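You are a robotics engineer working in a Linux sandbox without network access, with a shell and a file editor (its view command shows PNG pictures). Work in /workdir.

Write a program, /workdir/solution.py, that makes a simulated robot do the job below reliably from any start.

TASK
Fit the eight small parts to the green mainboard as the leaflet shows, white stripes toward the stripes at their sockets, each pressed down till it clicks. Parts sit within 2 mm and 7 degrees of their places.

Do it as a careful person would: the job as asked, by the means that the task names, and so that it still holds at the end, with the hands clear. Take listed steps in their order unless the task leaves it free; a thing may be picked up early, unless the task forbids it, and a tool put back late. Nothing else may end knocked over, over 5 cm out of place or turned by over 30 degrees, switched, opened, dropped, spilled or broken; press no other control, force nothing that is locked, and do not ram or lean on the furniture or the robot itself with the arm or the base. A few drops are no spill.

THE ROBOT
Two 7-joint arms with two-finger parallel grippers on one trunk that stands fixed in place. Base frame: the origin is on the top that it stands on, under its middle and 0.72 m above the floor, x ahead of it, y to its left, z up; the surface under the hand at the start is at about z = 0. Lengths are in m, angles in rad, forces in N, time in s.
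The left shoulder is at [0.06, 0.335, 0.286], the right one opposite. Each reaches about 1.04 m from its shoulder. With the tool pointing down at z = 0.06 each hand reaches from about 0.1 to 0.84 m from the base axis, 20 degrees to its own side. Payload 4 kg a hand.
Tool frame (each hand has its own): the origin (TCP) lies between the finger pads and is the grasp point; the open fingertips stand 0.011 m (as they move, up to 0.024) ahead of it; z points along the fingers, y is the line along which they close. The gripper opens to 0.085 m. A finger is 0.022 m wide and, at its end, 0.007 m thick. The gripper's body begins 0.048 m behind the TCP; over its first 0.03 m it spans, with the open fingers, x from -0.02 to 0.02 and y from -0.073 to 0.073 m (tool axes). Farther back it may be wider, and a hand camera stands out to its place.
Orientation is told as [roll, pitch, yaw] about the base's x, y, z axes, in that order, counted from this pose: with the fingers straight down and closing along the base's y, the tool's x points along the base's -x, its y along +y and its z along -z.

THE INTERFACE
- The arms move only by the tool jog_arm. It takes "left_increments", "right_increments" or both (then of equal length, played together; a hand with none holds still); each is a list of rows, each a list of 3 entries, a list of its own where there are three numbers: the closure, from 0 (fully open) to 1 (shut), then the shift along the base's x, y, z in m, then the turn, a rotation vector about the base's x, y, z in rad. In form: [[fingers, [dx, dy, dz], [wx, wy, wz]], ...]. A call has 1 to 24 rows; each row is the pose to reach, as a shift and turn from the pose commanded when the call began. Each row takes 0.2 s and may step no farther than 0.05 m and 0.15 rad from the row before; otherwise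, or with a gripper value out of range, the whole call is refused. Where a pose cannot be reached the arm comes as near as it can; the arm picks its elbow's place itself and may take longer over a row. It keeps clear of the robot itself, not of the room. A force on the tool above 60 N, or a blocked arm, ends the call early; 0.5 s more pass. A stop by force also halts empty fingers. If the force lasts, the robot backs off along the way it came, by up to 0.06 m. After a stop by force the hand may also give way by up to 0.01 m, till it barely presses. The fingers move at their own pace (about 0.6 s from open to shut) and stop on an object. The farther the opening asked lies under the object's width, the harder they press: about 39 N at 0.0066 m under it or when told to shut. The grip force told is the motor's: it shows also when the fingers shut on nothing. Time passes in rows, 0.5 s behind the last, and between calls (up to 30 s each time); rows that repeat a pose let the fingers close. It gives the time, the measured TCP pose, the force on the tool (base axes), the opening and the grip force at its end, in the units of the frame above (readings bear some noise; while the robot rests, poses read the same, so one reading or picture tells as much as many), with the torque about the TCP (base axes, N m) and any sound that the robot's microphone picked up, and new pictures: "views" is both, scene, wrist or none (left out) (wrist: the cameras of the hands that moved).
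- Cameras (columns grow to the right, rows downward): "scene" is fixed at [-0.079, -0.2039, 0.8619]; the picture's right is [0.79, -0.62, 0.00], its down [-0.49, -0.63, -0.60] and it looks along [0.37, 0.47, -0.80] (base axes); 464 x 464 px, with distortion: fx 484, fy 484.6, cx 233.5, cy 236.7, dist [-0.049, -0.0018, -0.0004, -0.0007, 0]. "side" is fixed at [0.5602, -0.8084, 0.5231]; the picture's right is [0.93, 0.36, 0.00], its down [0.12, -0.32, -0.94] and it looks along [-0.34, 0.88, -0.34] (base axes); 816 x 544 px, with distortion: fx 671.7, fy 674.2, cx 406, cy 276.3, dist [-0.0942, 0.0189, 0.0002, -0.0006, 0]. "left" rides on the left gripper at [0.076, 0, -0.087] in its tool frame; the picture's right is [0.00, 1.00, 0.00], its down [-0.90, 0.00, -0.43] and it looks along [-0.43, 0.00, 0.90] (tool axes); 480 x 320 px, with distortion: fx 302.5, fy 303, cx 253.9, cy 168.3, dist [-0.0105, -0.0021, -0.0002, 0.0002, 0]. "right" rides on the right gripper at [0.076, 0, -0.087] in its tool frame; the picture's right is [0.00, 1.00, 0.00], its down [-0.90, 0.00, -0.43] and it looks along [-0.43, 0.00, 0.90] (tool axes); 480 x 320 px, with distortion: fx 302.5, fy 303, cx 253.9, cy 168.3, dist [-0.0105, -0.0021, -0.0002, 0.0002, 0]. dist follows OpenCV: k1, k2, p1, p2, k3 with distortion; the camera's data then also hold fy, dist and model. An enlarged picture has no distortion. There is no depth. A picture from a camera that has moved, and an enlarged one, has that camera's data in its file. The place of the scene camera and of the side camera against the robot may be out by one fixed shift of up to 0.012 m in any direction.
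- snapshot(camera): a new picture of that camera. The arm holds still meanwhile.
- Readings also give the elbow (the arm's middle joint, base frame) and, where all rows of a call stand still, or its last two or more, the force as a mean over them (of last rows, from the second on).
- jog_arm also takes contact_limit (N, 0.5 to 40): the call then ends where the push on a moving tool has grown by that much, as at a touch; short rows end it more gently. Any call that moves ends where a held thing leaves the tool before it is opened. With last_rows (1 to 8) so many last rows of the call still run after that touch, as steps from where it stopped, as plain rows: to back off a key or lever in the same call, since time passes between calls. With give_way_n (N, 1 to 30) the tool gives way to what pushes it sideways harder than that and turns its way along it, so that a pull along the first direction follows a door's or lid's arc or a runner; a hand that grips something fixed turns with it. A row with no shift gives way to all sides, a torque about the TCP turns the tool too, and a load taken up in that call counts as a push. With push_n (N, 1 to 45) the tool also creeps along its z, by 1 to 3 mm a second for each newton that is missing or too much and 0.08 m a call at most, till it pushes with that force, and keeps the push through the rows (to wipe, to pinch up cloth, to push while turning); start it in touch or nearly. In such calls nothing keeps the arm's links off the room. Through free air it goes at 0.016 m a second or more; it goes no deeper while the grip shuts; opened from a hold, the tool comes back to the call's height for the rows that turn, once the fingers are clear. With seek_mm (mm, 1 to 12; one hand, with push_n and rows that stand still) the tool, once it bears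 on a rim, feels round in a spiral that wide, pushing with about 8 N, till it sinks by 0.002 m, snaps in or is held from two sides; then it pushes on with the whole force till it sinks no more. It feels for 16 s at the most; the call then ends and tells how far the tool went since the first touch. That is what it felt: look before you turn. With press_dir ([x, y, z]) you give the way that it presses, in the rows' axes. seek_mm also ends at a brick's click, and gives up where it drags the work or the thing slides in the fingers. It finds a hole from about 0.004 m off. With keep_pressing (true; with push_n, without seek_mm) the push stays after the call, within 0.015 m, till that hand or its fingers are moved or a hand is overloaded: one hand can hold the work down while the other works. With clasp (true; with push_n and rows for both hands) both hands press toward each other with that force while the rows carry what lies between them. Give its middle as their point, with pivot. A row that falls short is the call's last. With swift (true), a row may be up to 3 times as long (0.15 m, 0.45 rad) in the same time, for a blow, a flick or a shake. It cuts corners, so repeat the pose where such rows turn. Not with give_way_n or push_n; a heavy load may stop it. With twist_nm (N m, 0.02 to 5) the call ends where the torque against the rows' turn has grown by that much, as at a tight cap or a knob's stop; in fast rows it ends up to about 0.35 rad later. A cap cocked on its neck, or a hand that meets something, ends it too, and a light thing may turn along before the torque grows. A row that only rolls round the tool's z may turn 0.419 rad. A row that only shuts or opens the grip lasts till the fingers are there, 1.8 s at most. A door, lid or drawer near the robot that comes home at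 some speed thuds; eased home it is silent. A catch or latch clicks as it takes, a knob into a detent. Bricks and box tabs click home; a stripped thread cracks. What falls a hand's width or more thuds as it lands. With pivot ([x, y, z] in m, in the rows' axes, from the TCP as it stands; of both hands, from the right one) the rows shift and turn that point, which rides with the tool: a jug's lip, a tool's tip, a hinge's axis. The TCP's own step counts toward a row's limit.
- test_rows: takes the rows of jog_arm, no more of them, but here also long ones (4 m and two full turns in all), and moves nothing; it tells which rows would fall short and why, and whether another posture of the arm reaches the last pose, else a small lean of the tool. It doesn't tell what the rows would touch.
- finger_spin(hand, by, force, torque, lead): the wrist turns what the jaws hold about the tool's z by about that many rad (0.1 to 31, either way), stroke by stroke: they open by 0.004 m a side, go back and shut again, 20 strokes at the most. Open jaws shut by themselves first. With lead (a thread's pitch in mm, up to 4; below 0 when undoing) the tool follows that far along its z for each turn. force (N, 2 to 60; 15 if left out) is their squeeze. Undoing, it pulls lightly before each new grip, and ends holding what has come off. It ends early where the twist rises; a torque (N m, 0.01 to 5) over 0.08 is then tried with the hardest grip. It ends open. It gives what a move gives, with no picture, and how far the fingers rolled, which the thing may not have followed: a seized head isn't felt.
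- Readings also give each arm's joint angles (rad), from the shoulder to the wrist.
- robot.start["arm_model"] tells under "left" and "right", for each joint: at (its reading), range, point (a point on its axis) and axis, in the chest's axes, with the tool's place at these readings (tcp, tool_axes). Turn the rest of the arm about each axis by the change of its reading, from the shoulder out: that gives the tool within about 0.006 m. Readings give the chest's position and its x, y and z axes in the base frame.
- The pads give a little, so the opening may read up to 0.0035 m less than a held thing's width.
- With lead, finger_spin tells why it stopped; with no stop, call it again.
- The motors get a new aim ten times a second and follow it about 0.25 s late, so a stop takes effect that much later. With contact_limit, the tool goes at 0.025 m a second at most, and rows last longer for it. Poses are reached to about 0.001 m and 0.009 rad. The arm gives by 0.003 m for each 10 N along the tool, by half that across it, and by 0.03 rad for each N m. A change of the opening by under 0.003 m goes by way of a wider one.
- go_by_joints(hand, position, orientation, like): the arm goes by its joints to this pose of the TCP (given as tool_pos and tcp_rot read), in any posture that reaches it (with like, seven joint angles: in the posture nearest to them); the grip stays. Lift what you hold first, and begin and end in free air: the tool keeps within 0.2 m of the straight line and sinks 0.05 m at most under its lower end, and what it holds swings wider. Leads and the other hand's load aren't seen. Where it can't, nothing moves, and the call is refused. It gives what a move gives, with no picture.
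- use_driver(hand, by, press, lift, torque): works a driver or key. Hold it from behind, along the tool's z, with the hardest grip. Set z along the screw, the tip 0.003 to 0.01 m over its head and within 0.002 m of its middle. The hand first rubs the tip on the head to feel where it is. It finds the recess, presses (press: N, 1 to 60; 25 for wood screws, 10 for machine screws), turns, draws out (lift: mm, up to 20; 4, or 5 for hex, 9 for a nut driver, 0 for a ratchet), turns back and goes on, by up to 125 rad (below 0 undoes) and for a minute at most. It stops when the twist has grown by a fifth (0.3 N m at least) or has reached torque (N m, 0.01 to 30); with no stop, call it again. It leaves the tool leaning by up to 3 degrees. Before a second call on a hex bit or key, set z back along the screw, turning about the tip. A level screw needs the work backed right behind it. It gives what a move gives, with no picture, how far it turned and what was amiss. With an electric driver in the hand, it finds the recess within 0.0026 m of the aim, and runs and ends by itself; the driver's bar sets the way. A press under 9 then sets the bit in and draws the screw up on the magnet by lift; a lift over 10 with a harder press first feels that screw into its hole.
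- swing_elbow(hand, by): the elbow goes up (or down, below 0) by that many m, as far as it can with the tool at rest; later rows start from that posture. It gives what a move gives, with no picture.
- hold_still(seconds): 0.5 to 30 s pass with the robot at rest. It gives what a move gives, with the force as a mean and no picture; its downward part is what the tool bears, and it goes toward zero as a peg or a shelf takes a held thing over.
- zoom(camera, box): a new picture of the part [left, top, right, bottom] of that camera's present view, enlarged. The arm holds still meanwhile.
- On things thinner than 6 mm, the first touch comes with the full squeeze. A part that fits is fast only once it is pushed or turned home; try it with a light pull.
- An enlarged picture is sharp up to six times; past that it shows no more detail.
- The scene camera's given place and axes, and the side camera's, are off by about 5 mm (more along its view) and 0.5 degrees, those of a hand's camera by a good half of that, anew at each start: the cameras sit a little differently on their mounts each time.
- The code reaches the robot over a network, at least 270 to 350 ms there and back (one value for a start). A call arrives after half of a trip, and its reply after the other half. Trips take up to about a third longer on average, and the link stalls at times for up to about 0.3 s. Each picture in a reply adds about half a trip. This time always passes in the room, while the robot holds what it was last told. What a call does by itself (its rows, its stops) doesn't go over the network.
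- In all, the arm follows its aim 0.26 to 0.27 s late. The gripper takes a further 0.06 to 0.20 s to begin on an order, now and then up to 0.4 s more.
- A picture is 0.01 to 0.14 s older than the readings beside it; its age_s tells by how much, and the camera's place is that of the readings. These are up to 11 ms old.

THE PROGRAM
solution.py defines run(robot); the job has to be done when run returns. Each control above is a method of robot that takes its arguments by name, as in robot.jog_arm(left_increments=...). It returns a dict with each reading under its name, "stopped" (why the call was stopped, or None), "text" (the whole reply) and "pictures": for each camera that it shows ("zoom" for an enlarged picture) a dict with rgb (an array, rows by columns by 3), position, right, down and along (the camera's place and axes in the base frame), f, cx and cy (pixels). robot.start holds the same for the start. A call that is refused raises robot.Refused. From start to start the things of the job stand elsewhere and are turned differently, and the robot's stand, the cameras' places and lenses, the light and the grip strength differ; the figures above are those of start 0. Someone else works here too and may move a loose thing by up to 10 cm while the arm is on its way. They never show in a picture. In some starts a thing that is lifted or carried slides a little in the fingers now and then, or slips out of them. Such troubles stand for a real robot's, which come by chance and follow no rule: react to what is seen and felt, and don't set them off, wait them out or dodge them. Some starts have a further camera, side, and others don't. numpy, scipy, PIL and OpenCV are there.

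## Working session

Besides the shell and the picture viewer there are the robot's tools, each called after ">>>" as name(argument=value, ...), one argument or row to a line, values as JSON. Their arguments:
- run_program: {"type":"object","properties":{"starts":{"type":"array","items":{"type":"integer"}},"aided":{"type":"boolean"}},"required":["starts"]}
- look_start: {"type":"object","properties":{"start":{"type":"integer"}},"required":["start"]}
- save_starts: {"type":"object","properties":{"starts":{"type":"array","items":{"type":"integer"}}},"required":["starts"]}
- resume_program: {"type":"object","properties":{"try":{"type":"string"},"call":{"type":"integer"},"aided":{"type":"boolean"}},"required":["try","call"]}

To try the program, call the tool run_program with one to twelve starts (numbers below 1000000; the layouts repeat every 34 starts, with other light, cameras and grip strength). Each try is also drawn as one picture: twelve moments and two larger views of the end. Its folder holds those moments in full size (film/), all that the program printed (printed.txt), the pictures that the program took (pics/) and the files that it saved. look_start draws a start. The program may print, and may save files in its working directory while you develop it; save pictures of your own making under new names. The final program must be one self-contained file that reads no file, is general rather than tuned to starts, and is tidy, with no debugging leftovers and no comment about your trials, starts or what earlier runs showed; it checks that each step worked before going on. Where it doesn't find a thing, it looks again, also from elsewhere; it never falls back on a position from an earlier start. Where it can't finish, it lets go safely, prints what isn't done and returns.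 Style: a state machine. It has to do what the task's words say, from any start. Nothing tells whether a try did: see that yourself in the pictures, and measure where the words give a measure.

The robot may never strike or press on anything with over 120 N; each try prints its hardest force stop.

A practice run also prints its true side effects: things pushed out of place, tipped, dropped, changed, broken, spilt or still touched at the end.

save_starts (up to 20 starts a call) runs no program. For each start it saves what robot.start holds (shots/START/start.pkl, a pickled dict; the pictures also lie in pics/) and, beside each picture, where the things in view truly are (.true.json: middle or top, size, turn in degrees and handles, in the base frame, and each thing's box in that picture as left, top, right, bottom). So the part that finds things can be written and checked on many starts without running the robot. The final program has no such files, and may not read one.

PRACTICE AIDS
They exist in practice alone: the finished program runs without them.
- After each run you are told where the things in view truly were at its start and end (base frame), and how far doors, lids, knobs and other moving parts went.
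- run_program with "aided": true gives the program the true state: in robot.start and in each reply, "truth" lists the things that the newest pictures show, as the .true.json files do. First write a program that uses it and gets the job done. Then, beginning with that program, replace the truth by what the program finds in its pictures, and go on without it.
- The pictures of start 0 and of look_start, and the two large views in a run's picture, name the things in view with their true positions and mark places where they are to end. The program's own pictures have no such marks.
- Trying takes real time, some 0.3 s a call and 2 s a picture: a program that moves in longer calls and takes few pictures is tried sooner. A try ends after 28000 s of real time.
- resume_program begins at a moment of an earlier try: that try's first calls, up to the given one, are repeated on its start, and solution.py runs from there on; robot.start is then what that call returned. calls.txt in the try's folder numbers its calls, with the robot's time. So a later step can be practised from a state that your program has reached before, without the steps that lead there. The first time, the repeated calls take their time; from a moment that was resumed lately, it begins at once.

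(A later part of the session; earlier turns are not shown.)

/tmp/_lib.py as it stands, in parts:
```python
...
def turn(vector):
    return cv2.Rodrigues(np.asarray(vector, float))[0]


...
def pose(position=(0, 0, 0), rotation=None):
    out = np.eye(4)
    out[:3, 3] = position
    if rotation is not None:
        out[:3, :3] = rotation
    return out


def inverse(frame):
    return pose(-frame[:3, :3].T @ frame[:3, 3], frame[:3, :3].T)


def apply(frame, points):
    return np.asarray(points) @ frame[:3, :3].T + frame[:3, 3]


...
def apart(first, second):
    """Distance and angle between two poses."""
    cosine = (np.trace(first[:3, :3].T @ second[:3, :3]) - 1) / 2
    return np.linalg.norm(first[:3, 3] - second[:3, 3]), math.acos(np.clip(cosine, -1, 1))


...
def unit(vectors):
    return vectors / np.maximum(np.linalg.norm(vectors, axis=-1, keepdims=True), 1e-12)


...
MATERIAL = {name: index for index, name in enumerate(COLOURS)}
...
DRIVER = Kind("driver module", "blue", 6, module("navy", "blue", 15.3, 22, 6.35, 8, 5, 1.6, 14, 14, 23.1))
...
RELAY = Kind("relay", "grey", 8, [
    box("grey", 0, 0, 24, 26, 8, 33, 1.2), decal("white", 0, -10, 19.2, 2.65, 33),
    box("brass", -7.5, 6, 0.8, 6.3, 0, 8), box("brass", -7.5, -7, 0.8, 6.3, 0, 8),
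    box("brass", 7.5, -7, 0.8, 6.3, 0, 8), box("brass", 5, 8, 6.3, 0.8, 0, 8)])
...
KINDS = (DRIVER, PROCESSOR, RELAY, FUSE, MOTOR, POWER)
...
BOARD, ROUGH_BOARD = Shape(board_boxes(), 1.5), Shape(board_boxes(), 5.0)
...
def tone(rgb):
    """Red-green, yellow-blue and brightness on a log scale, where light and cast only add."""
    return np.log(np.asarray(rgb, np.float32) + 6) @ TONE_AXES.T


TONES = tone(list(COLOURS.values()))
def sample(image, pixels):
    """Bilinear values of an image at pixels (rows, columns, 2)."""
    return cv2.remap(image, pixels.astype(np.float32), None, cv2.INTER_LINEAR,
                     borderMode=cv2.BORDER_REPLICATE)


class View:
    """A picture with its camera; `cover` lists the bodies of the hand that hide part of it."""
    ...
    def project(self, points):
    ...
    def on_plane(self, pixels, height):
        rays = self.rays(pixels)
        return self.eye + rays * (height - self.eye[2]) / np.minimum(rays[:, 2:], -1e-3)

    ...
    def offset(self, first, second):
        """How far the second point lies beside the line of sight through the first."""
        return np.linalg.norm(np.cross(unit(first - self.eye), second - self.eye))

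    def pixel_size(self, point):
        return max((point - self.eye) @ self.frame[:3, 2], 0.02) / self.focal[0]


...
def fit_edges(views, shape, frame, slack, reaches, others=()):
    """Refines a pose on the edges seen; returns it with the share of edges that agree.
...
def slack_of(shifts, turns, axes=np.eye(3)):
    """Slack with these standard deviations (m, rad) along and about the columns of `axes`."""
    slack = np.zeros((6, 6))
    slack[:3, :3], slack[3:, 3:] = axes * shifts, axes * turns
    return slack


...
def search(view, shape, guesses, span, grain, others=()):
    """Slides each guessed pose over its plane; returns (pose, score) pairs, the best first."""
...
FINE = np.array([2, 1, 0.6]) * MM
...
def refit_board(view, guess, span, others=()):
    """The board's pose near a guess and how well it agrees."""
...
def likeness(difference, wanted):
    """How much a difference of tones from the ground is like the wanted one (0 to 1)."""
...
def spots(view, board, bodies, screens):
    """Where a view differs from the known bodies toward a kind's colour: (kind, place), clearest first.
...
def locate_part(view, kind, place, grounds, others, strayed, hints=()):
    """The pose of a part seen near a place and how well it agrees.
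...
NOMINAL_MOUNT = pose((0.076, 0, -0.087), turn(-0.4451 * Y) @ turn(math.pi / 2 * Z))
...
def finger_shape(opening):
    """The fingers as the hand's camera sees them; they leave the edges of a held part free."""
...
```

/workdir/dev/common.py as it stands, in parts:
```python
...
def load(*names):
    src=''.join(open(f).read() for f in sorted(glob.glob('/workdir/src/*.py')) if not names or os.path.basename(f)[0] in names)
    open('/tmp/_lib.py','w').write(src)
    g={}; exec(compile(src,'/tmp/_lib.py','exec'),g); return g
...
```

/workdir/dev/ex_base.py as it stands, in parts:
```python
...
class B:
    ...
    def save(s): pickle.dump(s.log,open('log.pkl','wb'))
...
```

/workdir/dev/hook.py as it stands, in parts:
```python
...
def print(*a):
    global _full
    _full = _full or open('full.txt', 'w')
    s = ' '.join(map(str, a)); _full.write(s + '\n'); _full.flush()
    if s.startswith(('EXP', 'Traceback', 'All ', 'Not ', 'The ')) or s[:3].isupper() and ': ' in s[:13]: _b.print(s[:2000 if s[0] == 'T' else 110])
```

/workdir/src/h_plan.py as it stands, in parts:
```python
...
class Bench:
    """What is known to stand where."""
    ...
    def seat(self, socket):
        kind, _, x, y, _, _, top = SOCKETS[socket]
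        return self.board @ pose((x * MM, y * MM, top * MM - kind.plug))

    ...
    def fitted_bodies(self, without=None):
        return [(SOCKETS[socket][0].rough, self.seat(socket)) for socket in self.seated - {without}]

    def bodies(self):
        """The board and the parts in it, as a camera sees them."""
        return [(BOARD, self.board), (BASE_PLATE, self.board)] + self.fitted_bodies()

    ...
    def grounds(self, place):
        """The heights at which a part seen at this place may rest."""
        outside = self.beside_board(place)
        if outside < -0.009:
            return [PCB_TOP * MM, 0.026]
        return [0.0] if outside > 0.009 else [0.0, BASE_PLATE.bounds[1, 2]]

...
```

```bash
cd /workdir; ls runs/035_start214/pics | grep png | tr '\n' ' ' | sed 's/.png//g' | cut -c1-4000; cat dev/mont.py | head -20
```

```text
000_left 000_right 000_scene 000_side 001_zoom 008_scene 009_side 015_right 018_right 021_right 025_right 026_zoom 027_zoom 032_right 033_zoom 035_zoom 036_zoom 037_zoom 038_zoom 039_zoom 045_right 046_zoom 051_right 052_zoom 055_right 058_right 061_right 063_right 067_right 071_right 074_right 077_right 081_right 087_scene 088_zoom 089_side 090_zoom 096_zoom 097_right 107_right 108_zoom 110_right 112_right 115_right 117_right 118_zoom 119_zoom 121_right 124_right 126_right 129_right 131_right 133_right 136_right 139_right 146_scene 147_side 148_zoom 154_zoom 155_right 162_zoom 165_zoom 171_zoom 174_zoom 175_right 176_zoom 183_zoom 187_zoom 192_zoom 195_right 196_zoom 199_right 202_right 205_right 207_right 209_right 211_right 215_right 218_right 220_right 223_right 227_right 232_scene 233_zoom 238_zoom 240_right 241_zoom 244_right 245_zoom 247_right 249_right 251_right 254_right 256_right 258_right 260_right 263_right 267_right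 270_right 272_right 274_right 281_scene 282_zoom 287_zoom 288_right 292_right 293_zoom 295_right 297_right 299_right 301_right 303_right 305_right 308_right 310_right 313_right 316_right 318_right 321_right 326_scene 327_zoom 332_zoom 333_right 336_zoom 337_right 343_right 344_zoom 346_right 348_right 350_right 352_right 354_right 357_right 359_right 362_right 365_right 368_right 371_right 373_right 379_scene 380_zoom 385_zoom 386_right 388_zoom 389_right 395_zoom 398_right 399_zoom 401_right 403_right 405_right 407_right 409_right 411_right 412_zoom 415_right 417_right 420_right 423_right 426_right 429_right 436_scene 437_zoom 442_zoom 443_right 446_right 447_zoom 449_right 451_right 453_right 455_right 458_right 460_right 462_right 464_right 467_right 470_right 472_right 474_right 480_scene 481_zoom 486_zoom 487_right 489_zoom 490_right 496_zoom 499_right 500_zoom 502_right 504_right 506_right 508_right 510_right 512_right 514_right 516_right 518_right 521_right 525_right 527_right 532_scene 533_zoom 538_zoom 539_right 541_zoom 542_right 547_zoom 551_right 552_zoom 554_right 555_zoom 558_zoom 559_right 560_zoom 561_zoom 562_zoom 563_zoom 564_zoom 567_zoom 568_right 574_zoom 577_zoom 583_zoom 586_zoom 587_right 593_zoom 596_zoom 601_zoom 604_right 605_zoom 607_right 609_right 610_zoom 614_zoom 615_right 621_zoom 624_zoom 629_zoom 632_zoom 633_right 639_zoom 644_zoom 646_zoom 652_zoom 658_zoom 664_zoom 669_zoom 672_zoom 684_zoom 687_right 689_right 690_zoom 693_zoom 694_right 700_zoom 704_zoom 709_zoom 714_zoom 715_right 721_zoom 724_zoom 729_zoom 732_zoom 733_right 739_zoom 742_zoom 747_zoom 750_right 
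import pickle, numpy as np, cv2, json, sys
from PIL import Image
S=[pickle.load(open(f'shots/{i}/start.pkl','rb')) for i in range(34)]
for i,s in enumerate(S):
    p=s['pictures']
    print(i,list(p),p['scene']['position'],p['scene']['rgb'].shape,p['scene']['f'],p['left']['f'],p['left']['rgb'].shape,s['left_tool_pos'],s['right_tool_pos'],s['left_tcp_rot'],s['right_tcp_rot'],s['chest position'])
for k in range(3):
    ims=[]
    for i in range(12*k,12*k+12):
        im=S[i]['pictures']['scene']['rgb'].copy() if i<34 else np.zeros((464,464,3),np.uint8)
        im=cv2.resize(im,(464,464))
        cv2.putText(im,str(i),(5,25),0,0.9,(255,255,0),2); ims.append(im)
    Image.fromarray(np.vstack([np.hstack(ims[r*4:r*4+4]) for r in range(3)])).save(f'view/m{k}.png')
```

View /workdir/runs/035_start214/film.png

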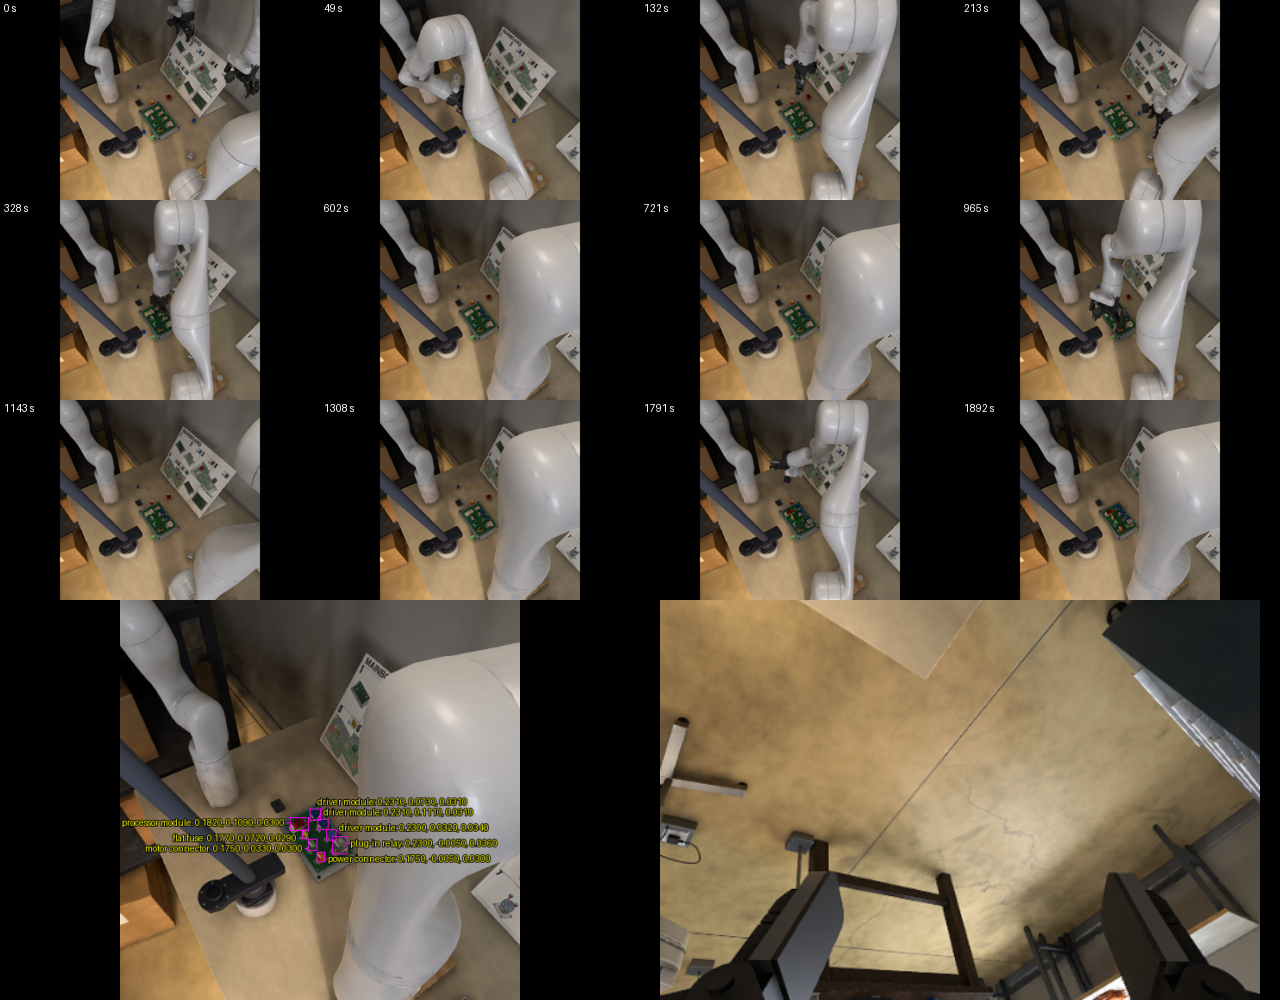

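```bash
cd /workdir; cat > dev/pp.py <<'E'
import sys,glob,numpy as np,cv2
from PIL import Image
d=glob.glob(f'/workdir/runs/{sys.argv[1]}')[0]; out=sys.argv[2]; ims=[]
for n in sys.argv[3:]:
    f=glob.glob(f'{d}/pics/{int(n):03d}_*.png')[0]; im=np.float32(Image.open(f).convert('RGB'))
    im=np.clip(im*120/np.median(im.max(-1)),0,255).astype('u1'); s=min(390/im.shape[1],260/im.shape[0])
    im=cv2.resize(im,None,fx=s,fy=s,interpolation=cv2.INTER_AREA); c=np.zeros((260,390,3),'u1'); c[:im.shape[0],:im.shape[1]]=im[:260,:390]
    cv2.putText(c,n,(4,16),0,.6,(255,255,0),2); ims.append(c)
while len(ims)%4: ims.append(0*ims[0])
Image.fromarray(np.vstack([np.hstack(ims[i:i+4]) for i in range(0,len(ims),4)])).save(f'/workdir/view/{out}.png')
E
python3 dev/pp.py 035_start214 a 162 165 171 174 183 187 192 196 233 238 241 245 287 336 388 395; python3 dev/pp.py 035_start214 b 399 442 486 489 496 538 541 547 552 555 558 567 574 577 583 750
```

```text
(no output)
```

View /workdir/view/a.png

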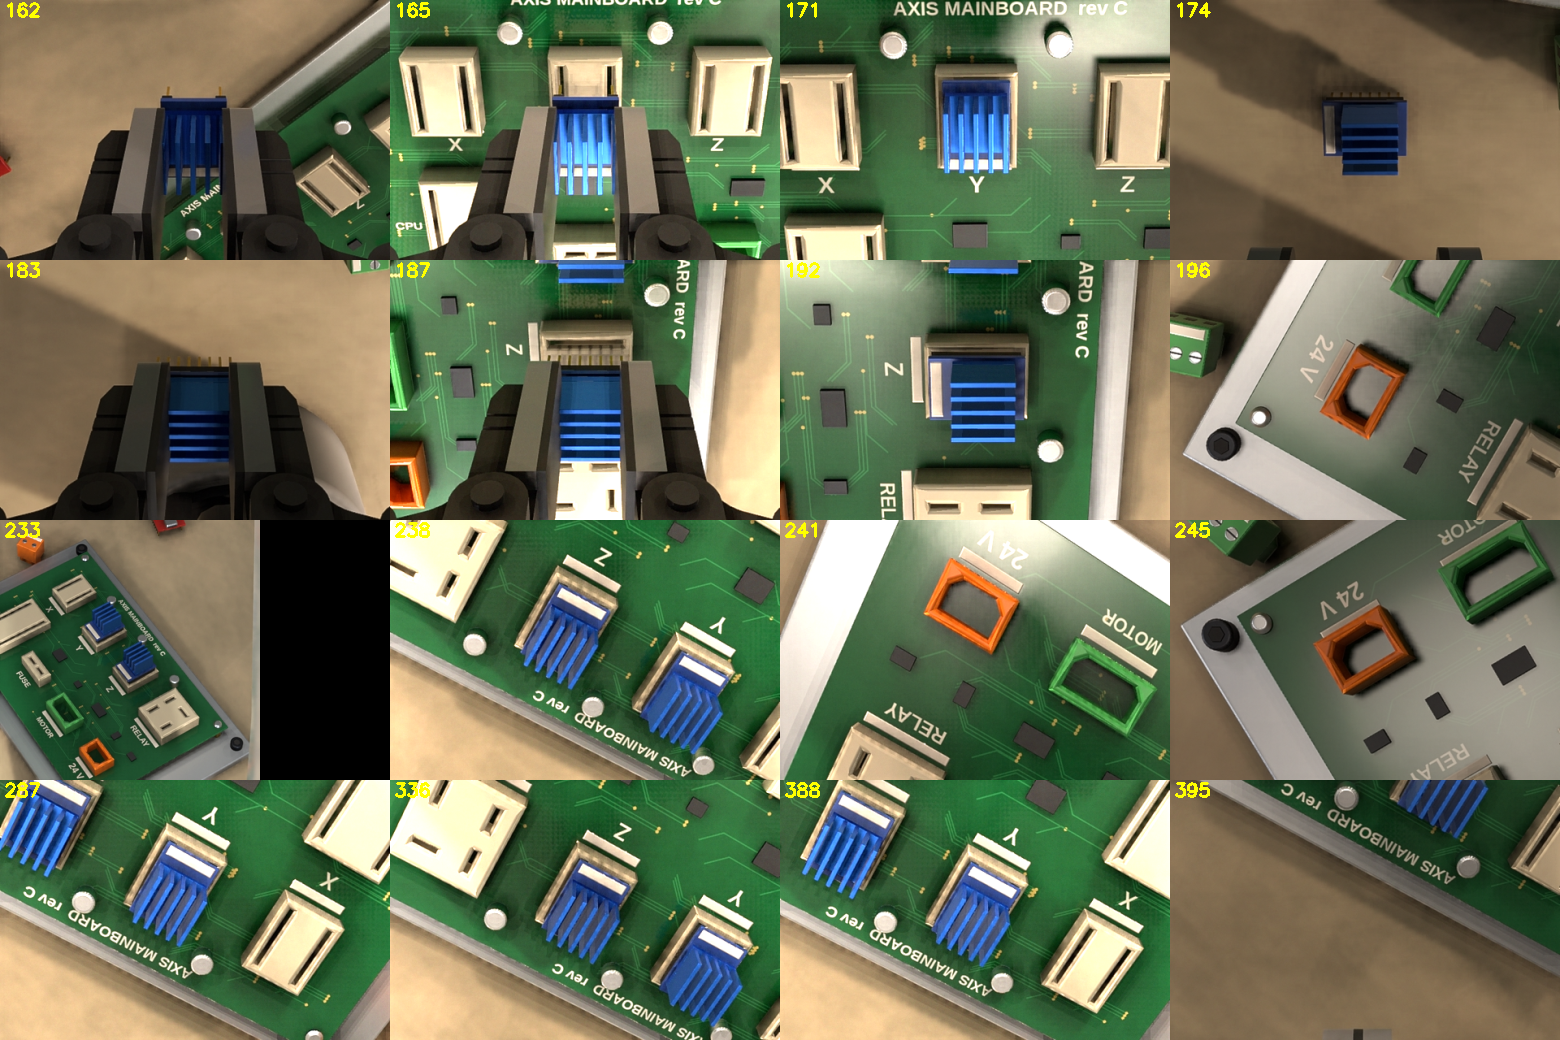

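View /workdir/view/b.png

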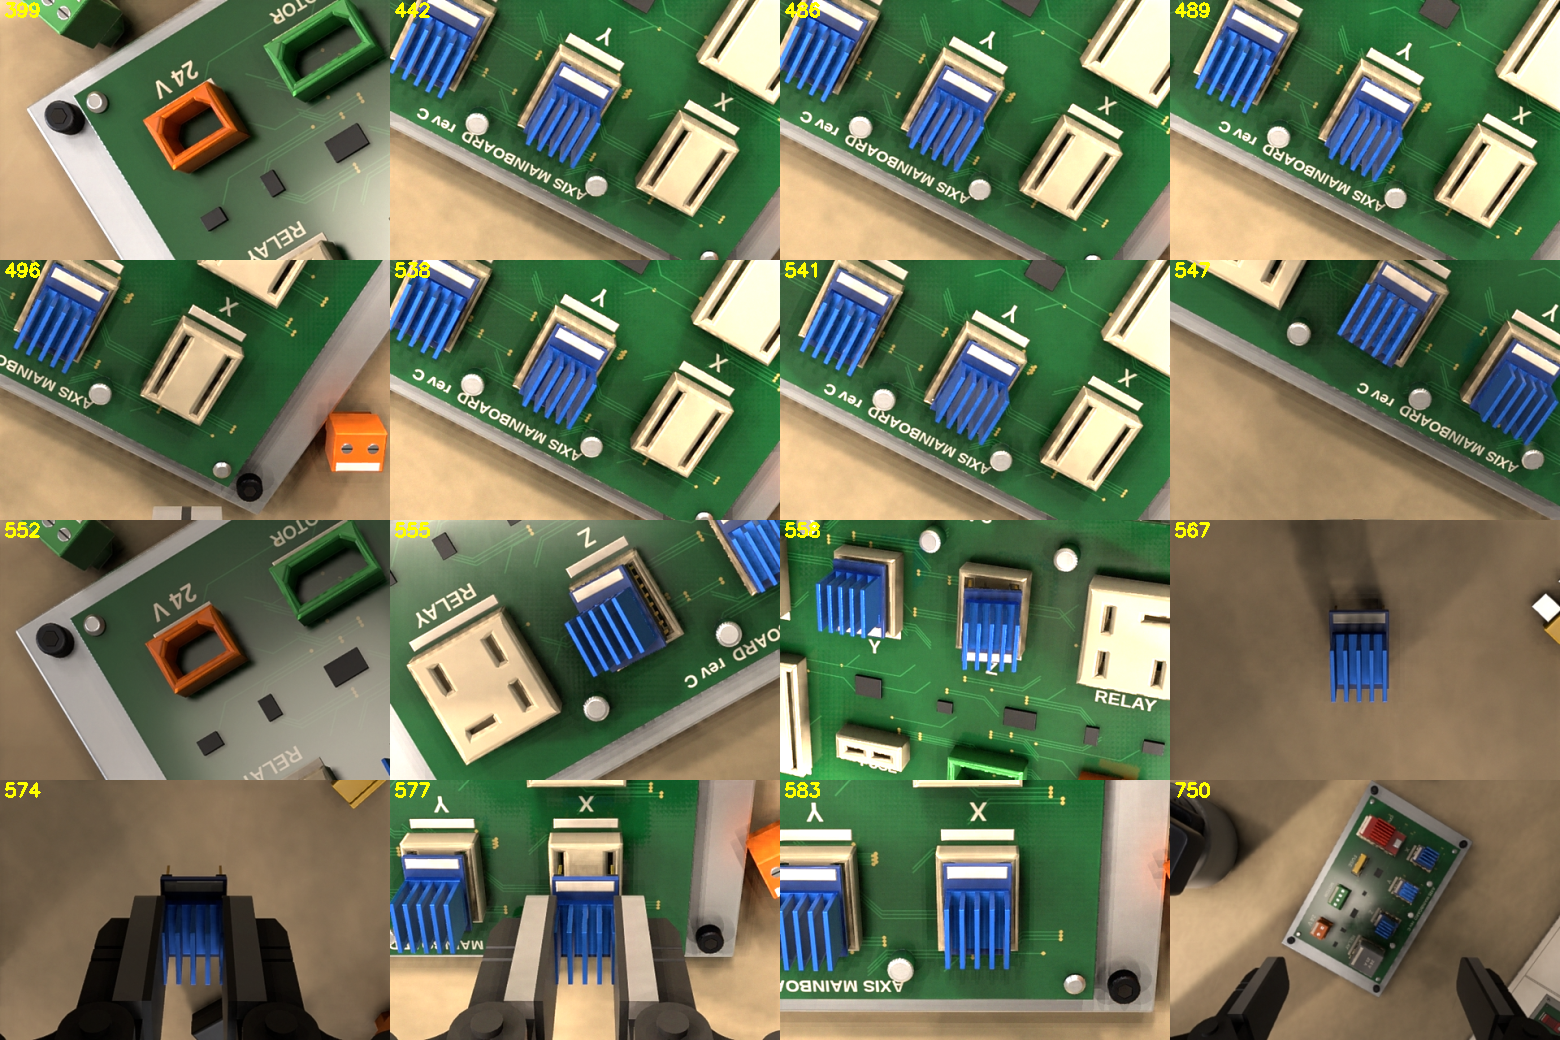

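```bash
cd /workdir; python3 dev/pp.py 035_start214 a 32 45 46 51 52 88 90 96 195 199 202 205 559 560 562 564; cat runs/035_start214/pics/046_zoom.json | head -40 | tr -d '\n '; echo; cat dev/common.py | head -40
```

```text
{"position":[0.2058,0.2756,0.3796],"right":[1.0,-0.0049,-0.0054],"down":[-0.0043,-0.9955,0.0943],"along":[-0.0059,-0.0943,-0.9955],"f":1791.7,"cx":-104.7,"cy":357.0,"age_s":0.035}
import glob, pickle, sys, os, time, json
def load(*names):
    src=''.join(open(f).read() for f in sorted(glob.glob('/workdir/src/*.py')) if not names or os.path.basename(f)[0] in names)
    open('/tmp/_lib.py','w').write(src)
    g={}; exec(compile(src,'/tmp/_lib.py','exec'),g); return g
import numpy as np, cv2
np.set_printoptions(precision=3,suppress=True,linewidth=170)
def overlay(g,view,shape,frame,others=(),sc=1,img=None,gain=None):
    if img is None:
        gain=gain or 130/np.median(view.rgb.max(-1))
        img=cv2.resize(np.clip(view.rgb*gain,0,255).astype('u1'),None,fx=sc,fy=sc,interpolation=cv2.INTER_CUBIC)
    o=g['Outline'](view,shape,frame,others)
    px=(view.project(g['apply'](frame,o.points))+0.5)*sc-0.5
    for p,c in zip(px,o.contrast.any(1)):
        cv2.circle(img,(int(round(p[0]*16)),int(round(p[1]*16))),10,(0,255,255) if c else (255,0,255),-1,cv2.LINE_AA,4)
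    return img
def sheet(ims,cols,path='/workdir/view/a.png'):
    h=max(i.shape[0] for i in ims); w=max(i.shape[1] for i in ims); rows=(len(ims)+cols-1)//cols
    M=np.zeros((rows*h,cols*w,3),np.uint8)
    for k,i in enumerate(ims): M[k//cols*h:k//cols*h+i.shape[0],k%cols*w:k%cols*w+i.shape[1]]=i
    cv2.imwrite(path,M[...,::-1])
```

View /workdir/view/a.png

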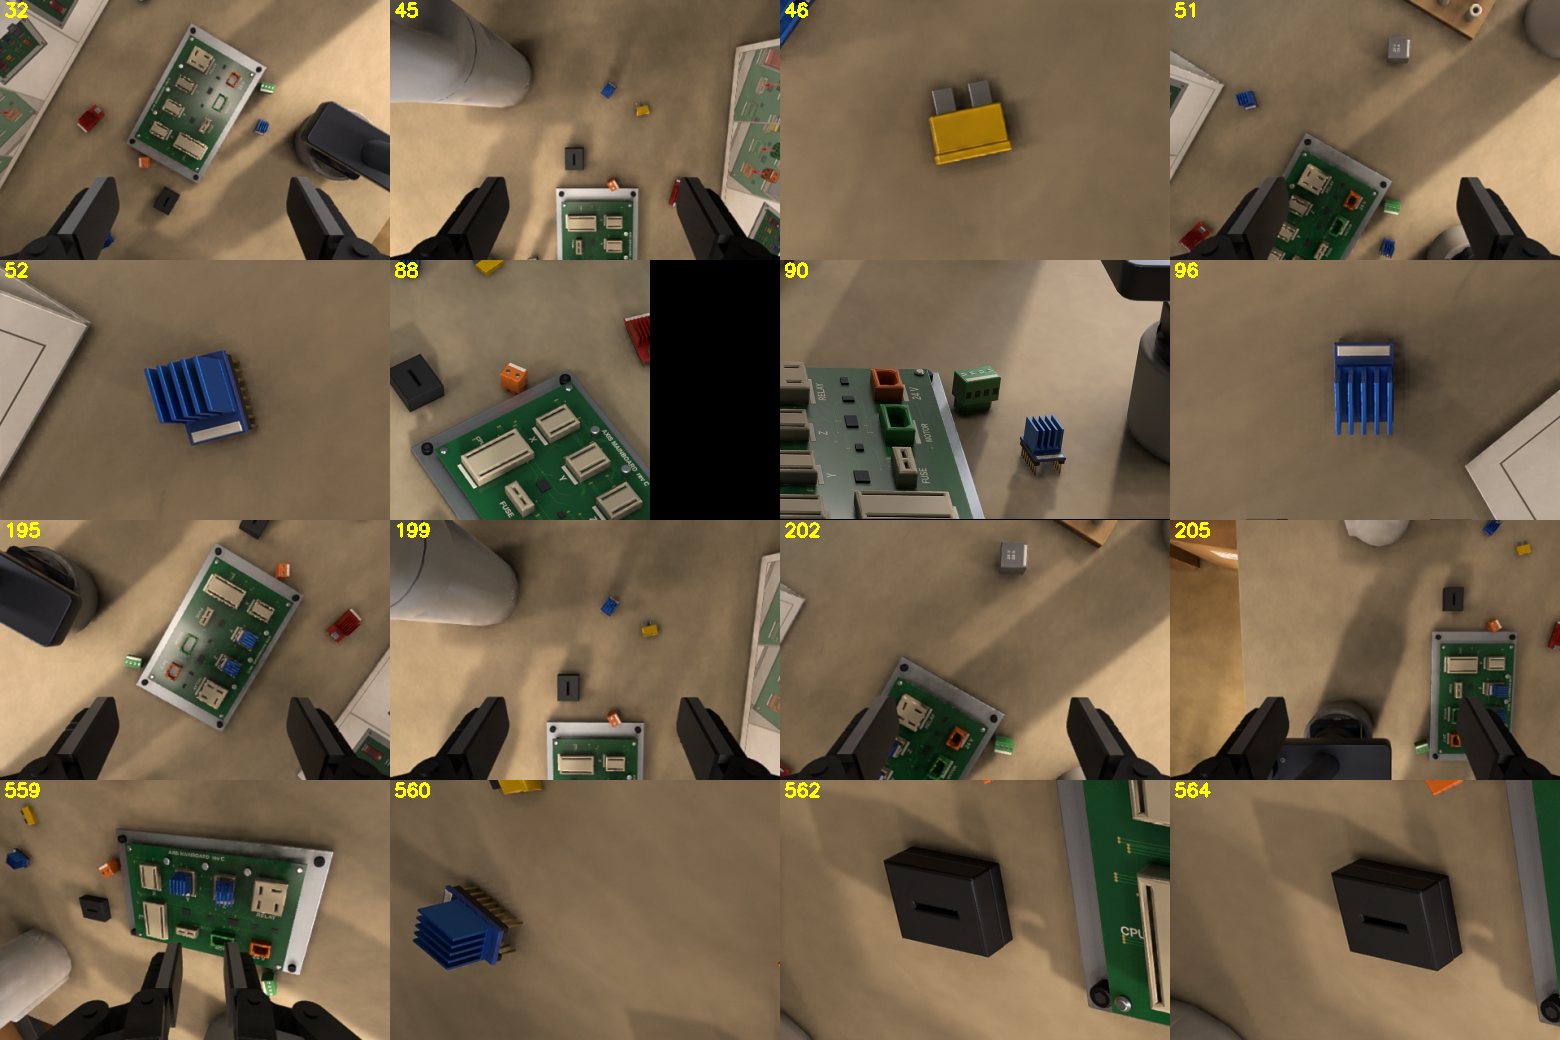

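```bash
cd /workdir; export OMP_NUM_THREADS=1 OPENBLAS_NUM_THREADS=1; cat > dev/sp1.py <<'E'
from common import *
from PIL import Image
g=load('a','b','c','d','e','f','g','h','i'); globals().update({k:v for k,v in g.items() if k[0]!='_'})
def pic(run,n):
    f=glob.glob(f'/workdir/runs/{run}/pics/{n:03d}_*.png')[0]; p=json.load(open(f[:-3]+'json')); p['rgb']=np.array(Image.open(f).convert('RGB')); return View(p)
if __name__=='__main__':
  B=Bench(); B.board=pose((.205,.055,0),turn(-math.pi/2*Z))
  for n,P in ((45,(.223,.309,.012)),(199,(.223,.309,.012)),(205,(.223,.309,.012)),(32,(.102,.033,.012)),(51,(.351,-.048,.012)),(559,(.223,.309,.012))):
    v=pic('035_start214',n); print(n,[(k.name[:3],(p[:2]*1000).round()) for k,p in spots(v,B.board,B.bodies(),[]) if k is DRIVER])
    px=v.project(np.array(P)); grid=px+np.stack(np.meshgrid(np.arange(-6,7,2),np.arange(-6,7,2)),-1)
    c=sample(v.rgb,grid).reshape(-1,3); c=c[c[:,2]>c[:,0]+10]
    tab=np.median(v.rgb.reshape(-1,3),axis=0); d=tone(c)-tone(tab); w=TONES[MATERIAL['blue']]-TONES[0]
    W=np.array([1,1,.22]); print('  rgb',np.median(c,0),'table',tab,'d',np.median(d,0),'wanted',w,'along',np.median((d*W)@(w*W)/((w*W)@(w*W))),'cos',np.median(unit(d*W)@unit(w*W)),'like',np.median(likeness(d,w)),len(c))
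E
python3 dev/sp1.py
```

```text
45 [('dri', array([221., 309.]))]
  rgb [19.75  38.467 68.663] table [76.646 66.169 50.055] d [-0.626 -1.134 -0.443] wanted [-0.762 -1.174 -0.585] along 0.9301686045265765 cos 0.9978195593619613 like 0.9693309846656054 41
199 [('dri', array([221., 309.]))]
  rgb [16.001 34.226 63.434] table [83.642 70.612 53.285] d [-0.772 -1.226 -0.603] wanted [-0.762 -1.174 -0.585] along 1.0360873442389704 cos 0.9996572538263512 like 0.9951155937887187 45
205 [('dri', array([243.,  67.])), ('dri', array([221., 305.])), ('dri', array([249.,  31.]))]
  rgb [12.147 26.377 49.987] table [102.811  83.699  61.526] d [-0.797 -1.307 -0.954] wanted [-0.762 -1.174 -0.585] along 1.0996491975563523 cos 0.9970772414881989 like 0.9591059859751808 43
32 [('dri', array([101.,  33.])), ('dri', array([219., 305.])), ('dri', array([175.,  -5.]))]
  rgb [33.192 48.914 82.823] table [96.41  81.094 61.992] d [-0.522 -0.985 -0.398] wanted [-0.762 -1.174 -0.585] along 0.7901505839616041 cos 0.9959978867111815 like 0.9444306243547861 43
51 [('dri', array([353., -47.])), ('dri', array([103.,  33.]))]
  rgb [24.06  39.696 82.96 ] table [106.741  89.938  68.757] d [-0.709 -1.198 -0.65 ] wanted [-0.762 -1.174 -0.585] along 0.993131473562079 cos 0.9989206525102283 like 0.9846990181310092 49
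559 [('dri', array([221., 309.])), ('dri', array([223.,  85.])), ('dri', array([221.,  39.]))]
  rgb [14.04  29.187 52.849] table [92.327 77.297 58.499] d [-0.762 -1.133 -0.861] wanted [-0.762 -1.174 -0.585] along 0.9817108948021218 cos 0.9985119362444959 like 0.9789663086113399 48
```

```bash
cd /workdir; python3 dev/pp.py 035_start214 a 33 35 36 37 38 39 108 118 119 148 176 586 561 563 605 610
```

```text
(no output)
```

View /workdir/view/a.png

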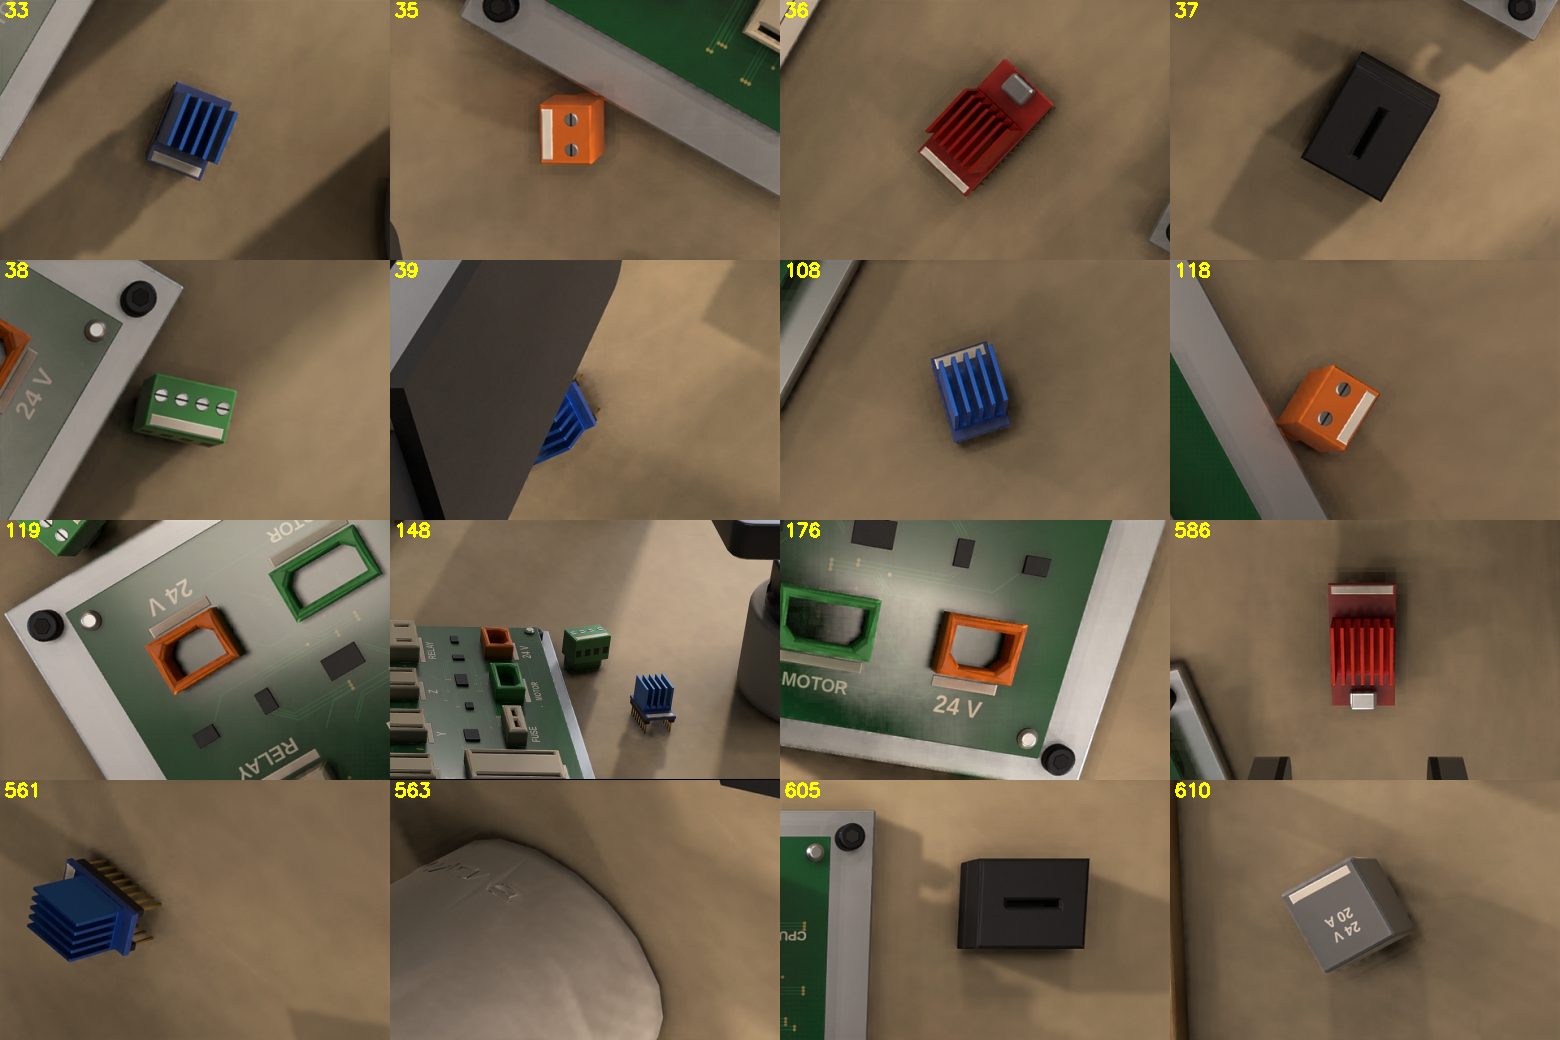

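```bash
cd /workdir; export OMP_NUM_THREADS=1 OPENBLAS_NUM_THREADS=1; cat > dev/sp2.py <<'E'
from sp1 import *
R='035_start214'; B0=pose((.205,.055,0),turn(-math.pi/2*Z))
B=Bench(); B.board=B0
v=pic(R,39); v.cover=[(finger_shape(.085),v.frame@inverse(NOMINAL_MOUNT))]
place=v.on_plane(v.size/2,0.012)[0]; print('39 place',place,'radius',v.pixel_size(place)*v.size.min()/2,{k.name:round(k.shape.radius+.016,4) for k in KINDS})
for k in (RELAY,DRIVER):
    f,a=locate_part(v,k,place,[0.0],B.bodies(),False); print(k.name,a,f is not None and apply(f,k.shape.centre))
B.seated={1,2}
for n in (233,282,238,287,336,388,442,489,541,555,558,192,171):
    v=pic(R,n); B.board=B0; B.board,ab=refit_board(v,B0,0.012,B.fitted_bodies())
    place=v.on_plane(v.size/2,0.031)[0]
    f,a=locate_part(v,DRIVER,place,B.grounds(place),B.bodies(),True)
    out=f'{n} board {ab:.2f} loose a {a:.2f}'
    if f is not None: c=apply(f,DRIVER.shape.centre); out+=f' offs {[round(1000*v.offset(apply(B.seat(s),DRIVER.shape.centre),c),1) for s in (1,2)]} up {f[2,2]:.2f}'
    for s in (1,2):
        fr,ag=fit_edges([v],DRIVER.shape,B.seat(s),slack_of([0.0015]*3,[0.03]*3),FINE,[(BOARD,B.board)]+B.fitted_bodies(without=s)); d,an=apart(fr,B.seat(s)); out+=f' | s{s} a {ag:.2f} d {d*1000:.1f} an {an:.3f}'
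    print(out.replace('np.float64',''),flush=True)
E
time python3 dev/sp2.py; grep -h -i "seated" runs/025_start12*/full.txt | head -5; grep -n "seated" dev/hook.py
```

```text
39 place [0.218 0.295 0.012] radius 0.040425201948966344 {'driver module': np.float64(0.0337), 'processor module': np.float64(0.0415), 'relay': np.float64(0.0402), 'flat fuse': np.float64(0.0297), 'motor connector': np.float64(0.032), 'power connector': np.float64(0.0305)}
relay 0.33157032241127243 [0.231 0.304 0.017]
driver module 0.6602852959350561 [0.223 0.309 0.012]
233 board 0.72 loose a 0.21 offs [(33.5), (0.7)] up 1.00 | s1 a 0.63 d 0.4 an 0.012 | s2 a 0.63 d 0.4 an 0.018
282 board 0.74 loose a 0.12 offs [(0.5), (34.1)] up 1.00 | s1 a 0.62 d 0.4 an 0.011 | s2 a 0.63 d 0.4 an 0.016
238 board 0.77 loose a 0.33 offs [(35.2), (0.5)] up 1.00 | s1 a 0.66 d 0.4 an 0.014 | s2 a 0.69 d 0.5 an 0.023
287 board 0.82 loose a 0.29 offs [(0.6), (37.0)] up 1.00 | s1 a 0.68 d 0.5 an 0.019 | s2 a 0.74 d 0.4 an 0.008
336 board 0.78 loose a 0.30 offs [(34.8), (0.5)] up 1.00 | s1 a 0.68 d 0.5 an 0.013 | s2 a 0.67 d 0.4 an 0.021
388 board 0.79 loose a 0.28 offs [(0.5), (37.1)] up 1.00 | s1 a 0.67 d 0.5 an 0.017 | s2 a 0.75 d 0.4 an 0.016
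442 board 0.82 loose a 0.32 offs [(0.6), (36.9)] up 1.00 | s1 a 0.69 d 0.6 an 0.011 | s2 a 0.74 d 0.3 an 0.009
489 board 0.81 loose a 0.28 offs [(0.6), (37.0)] up 1.00 | s1 a 0.67 d 0.6 an 0.011 | s2 a 0.75 d 0.4 an 0.016
541 board 0.79 loose a 0.32 offs [(0.6), (37.2)] up 1.00 | s1 a 0.66 d 0.5 an 0.027 | s2 a 0.75 d 0.5 an 0.017
555 board 0.82 loose a 0.31 offs [(37.9), (2.0)] up 0.94 | s1 a 0.72 d 0.4 an 0.023 | s2 a 0.41 d 0.4 an 0.014
558 board 0.65 loose a 0.34 offs [(35.4), (3.0)] up 0.96 | s1 a 0.67 d 0.4 an 0.020 | s2 a 0.22 d 0.2 an 0.006
192 board 0.74 loose a 0.26 offs [(36.0), (0.4)] up 1.00 | s1 a 0.68 d 0.0 an 0.003 | s2 a 0.81 d 0.2 an 0.007
171 board 0.65 loose a 0.26 offs [(0.5), (36.1)] up 1.00 | s1 a 0.70 d 0.3 an 0.005 | s2 a 0.34 d 0.5 an 0.009
    seated? #29 [ 0.1  0.3 -0.1] [ 0.006 -0.014 -0.002] a 0.77
    seated? #34 [-0.1 -0.6 -0.3] [-0.006 -0.012  0.002] a 0.76
    seated? #43 [ 0.2 -0.4 -0.3] [-0.002  0.011 -0.007] a 0.78
    seated? #55 [ 0.3 -0.2  0.1] [-0.002  0.012  0.005] a 0.59
    seated? #61 [-0.2 -0.2 -0.2] [ 0.015  0.004 -0.002] a 0.65
52:_is = Job.is_seated
53:def _is_seated(self, socket):
58:        print(f"    seated? #{_keep('seated', views[0], kind=SOCKETS[socket][0].name, fit=r[0], seat=frame)} {(D[:3,3]*1000).round(1)} {turn_vector(D).round(3)} a {r[1]:.2f}"); return r
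62:Job.is_seated = _is_seated
real	0m59.633s
user	1m3.318s
sys	0m2.184s
```

```bash
cd /workdir; python3 - <<'E'
import glob,re,collections,numpy as np
D=collections.defaultdict(list)
for f in sorted(glob.glob('/workdir/runs/0[123]*/full.txt')):
    k=None; fin=False
    for l in open(f):
        m=re.search(r'plan_transfer \S+ (\w\w\w)',l)
        if m: k=m[1]
        if l.startswith('FINISH'): fin=True
        m=re.search(r'seated\? #(\d+).* a ([\d.]+)',l)
        if m and not fin: D[k].append((float(m[2]),f.split('/')[3].replace('_start','.')+':'+m[1]))
for k,v in D.items():
    v.sort(); a=np.array([x[0] for x in v]); print(k,len(a),np.percentile(a,[2,10,50]).round(2),v[:6])
E
sed -n 1,70p dev/hook.py | cut -c1-200
```

```text
dri 228 [0.62 0.65 0.72] [(0.42, '022.28:38'), (0.42, '031.132:63'), (0.44, '019.17:55'), (0.61, '020.96:38'), (0.61, '032.160:25'), (0.62, '016.51:106')]
pro 74 [0.45 0.57 0.64] [(0.39, '016.48:44'), (0.39, '031.132:79'), (0.53, '016.60:55'), (0.53, '025.116:49'), (0.54, '019.6:45'), (0.56, '020.90:65')]
rel 73 [0.37 0.52 0.6 ] [(0.31, '019.10:218'), (0.32, '020.96:54'), (0.44, '025.129:46'), (0.45, '032.152:76'), (0.49, '024.130:48'), (0.5, '032.160:49')]
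fla 69 [0.48 0.56 0.65] [(0.46, '024.108:65'), (0.47, '025.127:55'), (0.49, '031.134:194'), (0.51, '016.45:53'), (0.51, '019.15:74'), (0.55, '019.10:241')]
mot 65 [0.51 0.54 0.73] [(0.47, '031.129:115'), (0.51, '020.77:107'), (0.52, '024.104:69'), (0.53, '025.129:56'), (0.53, '032.160:87'), (0.53, '032.166:130')]
pow 65 [0.6  0.63 0.74] [(0.49, '016.51:139'), (0.6, '017.47:74'), (0.6, '032.145:98'), (0.61, '024.106:108'), (0.61, '024.133:126'), (0.63, '017.50:73')]


# ======== development hooks (not part of the final program)
import pickle as _pickle, time as _time, traceback as _tb
np.set_printoptions(precision=4, suppress=True, linewidth=200)
_LOG = []
def _fmt(F):
    return f"{(F[:3,3]*1000).round(1)} yaw {math.degrees(math.atan2(F[1,0],F[0,0])):.1f} tilt {math.degrees(math.acos(np.clip(F[2,2],-1,1))):.1f}"
def _keep(tag, view, **kw):
    _LOG.append(dict(tag=tag, pic=view.pic, frame=view.frame, hand=view.hand, **kw)); return len(_LOG)-1
_vi = View.__init__
def _view_init(self, picture, frame=None, cover=()):
    _vi(self, picture, frame, cover); self.pic = picture; self.hand = [(s.low[0,1], f) for s, f in cover]
View.__init__ = _view_init
def _wrap(name, show):
    f = globals()[name]
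    def w(*a, **k):
        t = _time.process_time(); r = f(*a, **k); print(f"    {name} [{_time.process_time()-t:.1f}s]", show(r, *a, **k)); return r
    globals()[name] = w
_wrap('locate_part', lambda r, v, kind, place, grounds, o, strayed, hints=(): f"#{_keep('part', v, kind=kind.name, place=place, grounds=grounds, fit=r[0])} {kind.name} at {(place*1000).round()} {groun
_wrap('locate_held', lambda r, v, kind, tool, held, o: f"#{_keep('held', v, kind=kind.name, tool=tool, prior=held, fit=tool@r[0])} d {((apply(r[0],kind.shape.centre)-apply(held,kind.shape.centre))*100
_wrap('refit_board', lambda r, v, *a: f"#{_keep('board', v, fit=r[0])} {_fmt(r[0])} a {r[1]:.2f}")
_wrap('locate_board', lambda r, v: f"{_fmt(r[0]) if r[0] is not None else None} a {r[1]:.2f}")
_wrap('locate_leaflet', lambda r, vs, b: f"{(apply(r[0], LEAFLET.centre)*1000).round() if r[0] is not None else None} {_fmt(r[0]) if r[0] is not None else None} a {r[1]:.2f}")
_wrap('spots', lambda r, v, b, bodies, sc: f"#{_keep('spots', v, board=b, leaflet=sc[0][1])} {len(r)}")
_wrap('calibrate_mount', lambda r, s, b: f"mount {((inverse(NOMINAL_MOUNT)@r[0])[:3,3]*1000).round(1)} {(turn_vector(inverse(NOMINAL_MOUNT)@r[0])*1000).round(1)} board {_fmt(r[1])} scatter {r[2].round
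def _plan(m, *a):
    if m is None: return None
    ti = lambda F: round(math.degrees(math.acos(np.clip(-(F@m.grip.tool)[2,2],-1,1))))
    return f"{m.part.kind.name} {m.hand} socket {m.socket} cost {m.cost:.1f} {m.grip.family} tilt {ti(m.part.frame)}/{ti(m.goal)} tip {(apply(m.grip.tool, tip_reach(m.grip.width)*Z)*1000).round(1)} go
_wrap('plan_transfer', _plan)
_cmd = Rig.command
def _command(self, control, hand, target, /, **k):
    try: s = _cmd(self, control, hand, target, **k)
    except Refusal as e:
        print('      REFUSED', hand, self.joints(hand).round(3).tolist(), np.round(k.get('like', 0), 3).tolist(), self.joints(other_hand(hand)).round(3).tolist(), e); raise
    r = self.reading; self.calls = getattr(self, 'calls', 0) + 1
    o = {a: b for a, b in k.items() if a in ('contact_limit', 'push_n', 'seek_mm')}
    err = (self.tool(hand)[:3,3]-target[:3,3])*1000
    if s or 'push_n' in k or r.get('heard') or np.linalg.norm(err) > 2.5 or _VERBOSE or ('like' in k and np.abs(self.joints(hand)-k['like']).max() > 0.15):
        print(f"      t{r['clock']} {'joints' if 'like' in k else 'jog'} {o} err {err.round(1)} rot {apart(self.tool(hand),target)[1]:.3f} F {r[hand+'_wrist_force']} w {r[hand+'_gripper_width']} {r.ge
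    return s
Rig.command = _command
_VERBOSE = _TRUTH = False
def _state(name):
    f = getattr(Job, name)
    def w(self):
        print(f"{name.upper()} t{self.rig.reading['clock']} cpu{_time.process_time():.0f}"); return f(self)
    setattr(Job, name, w)
for _s in State:
    if _s is not State.DONE: _state(_s.name.lower())
_is = Job.is_seated
def _is_seated(self, socket):
    global fit_edges
    f = fit_edges
    def w(views, shape, frame, *a, **k):
        r = f(views, shape, frame, *a, **k); D = inverse(frame)@r[0]
        print(f"    seated? #{_keep('seated', views[0], kind=SOCKETS[socket][0].name, fit=r[0], seat=frame)} {(D[:3,3]*1000).round(1)} {turn_vector(D).round(3)} a {r[1]:.2f}"); return r
    fit_edges = w
    try: return _is(self, socket)
    finally: fit_edges = f
Job.is_seated = _is_seated
class _Spy:
    def __init__(self, robot): self._r = robot
    def __getattr__(self, n): return getattr(self._r, n)
    def zoom(self, **k):
        r = self._r.zoom(**k)
        T = [t for t in r.get('truth') or [] if any(w in t['name'] for w in ('module', 'relay', 'fuse', 'connector'))]
        p = r['pictures']['zoom']; ray = np.array(p['along'])+np.array(p['right'])*(240-p['cx'])/p['f']+np.array(p['down'])*(160-p['cy'])/p['f']
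        if k['camera'] in HANDS and _TRUTH:
```

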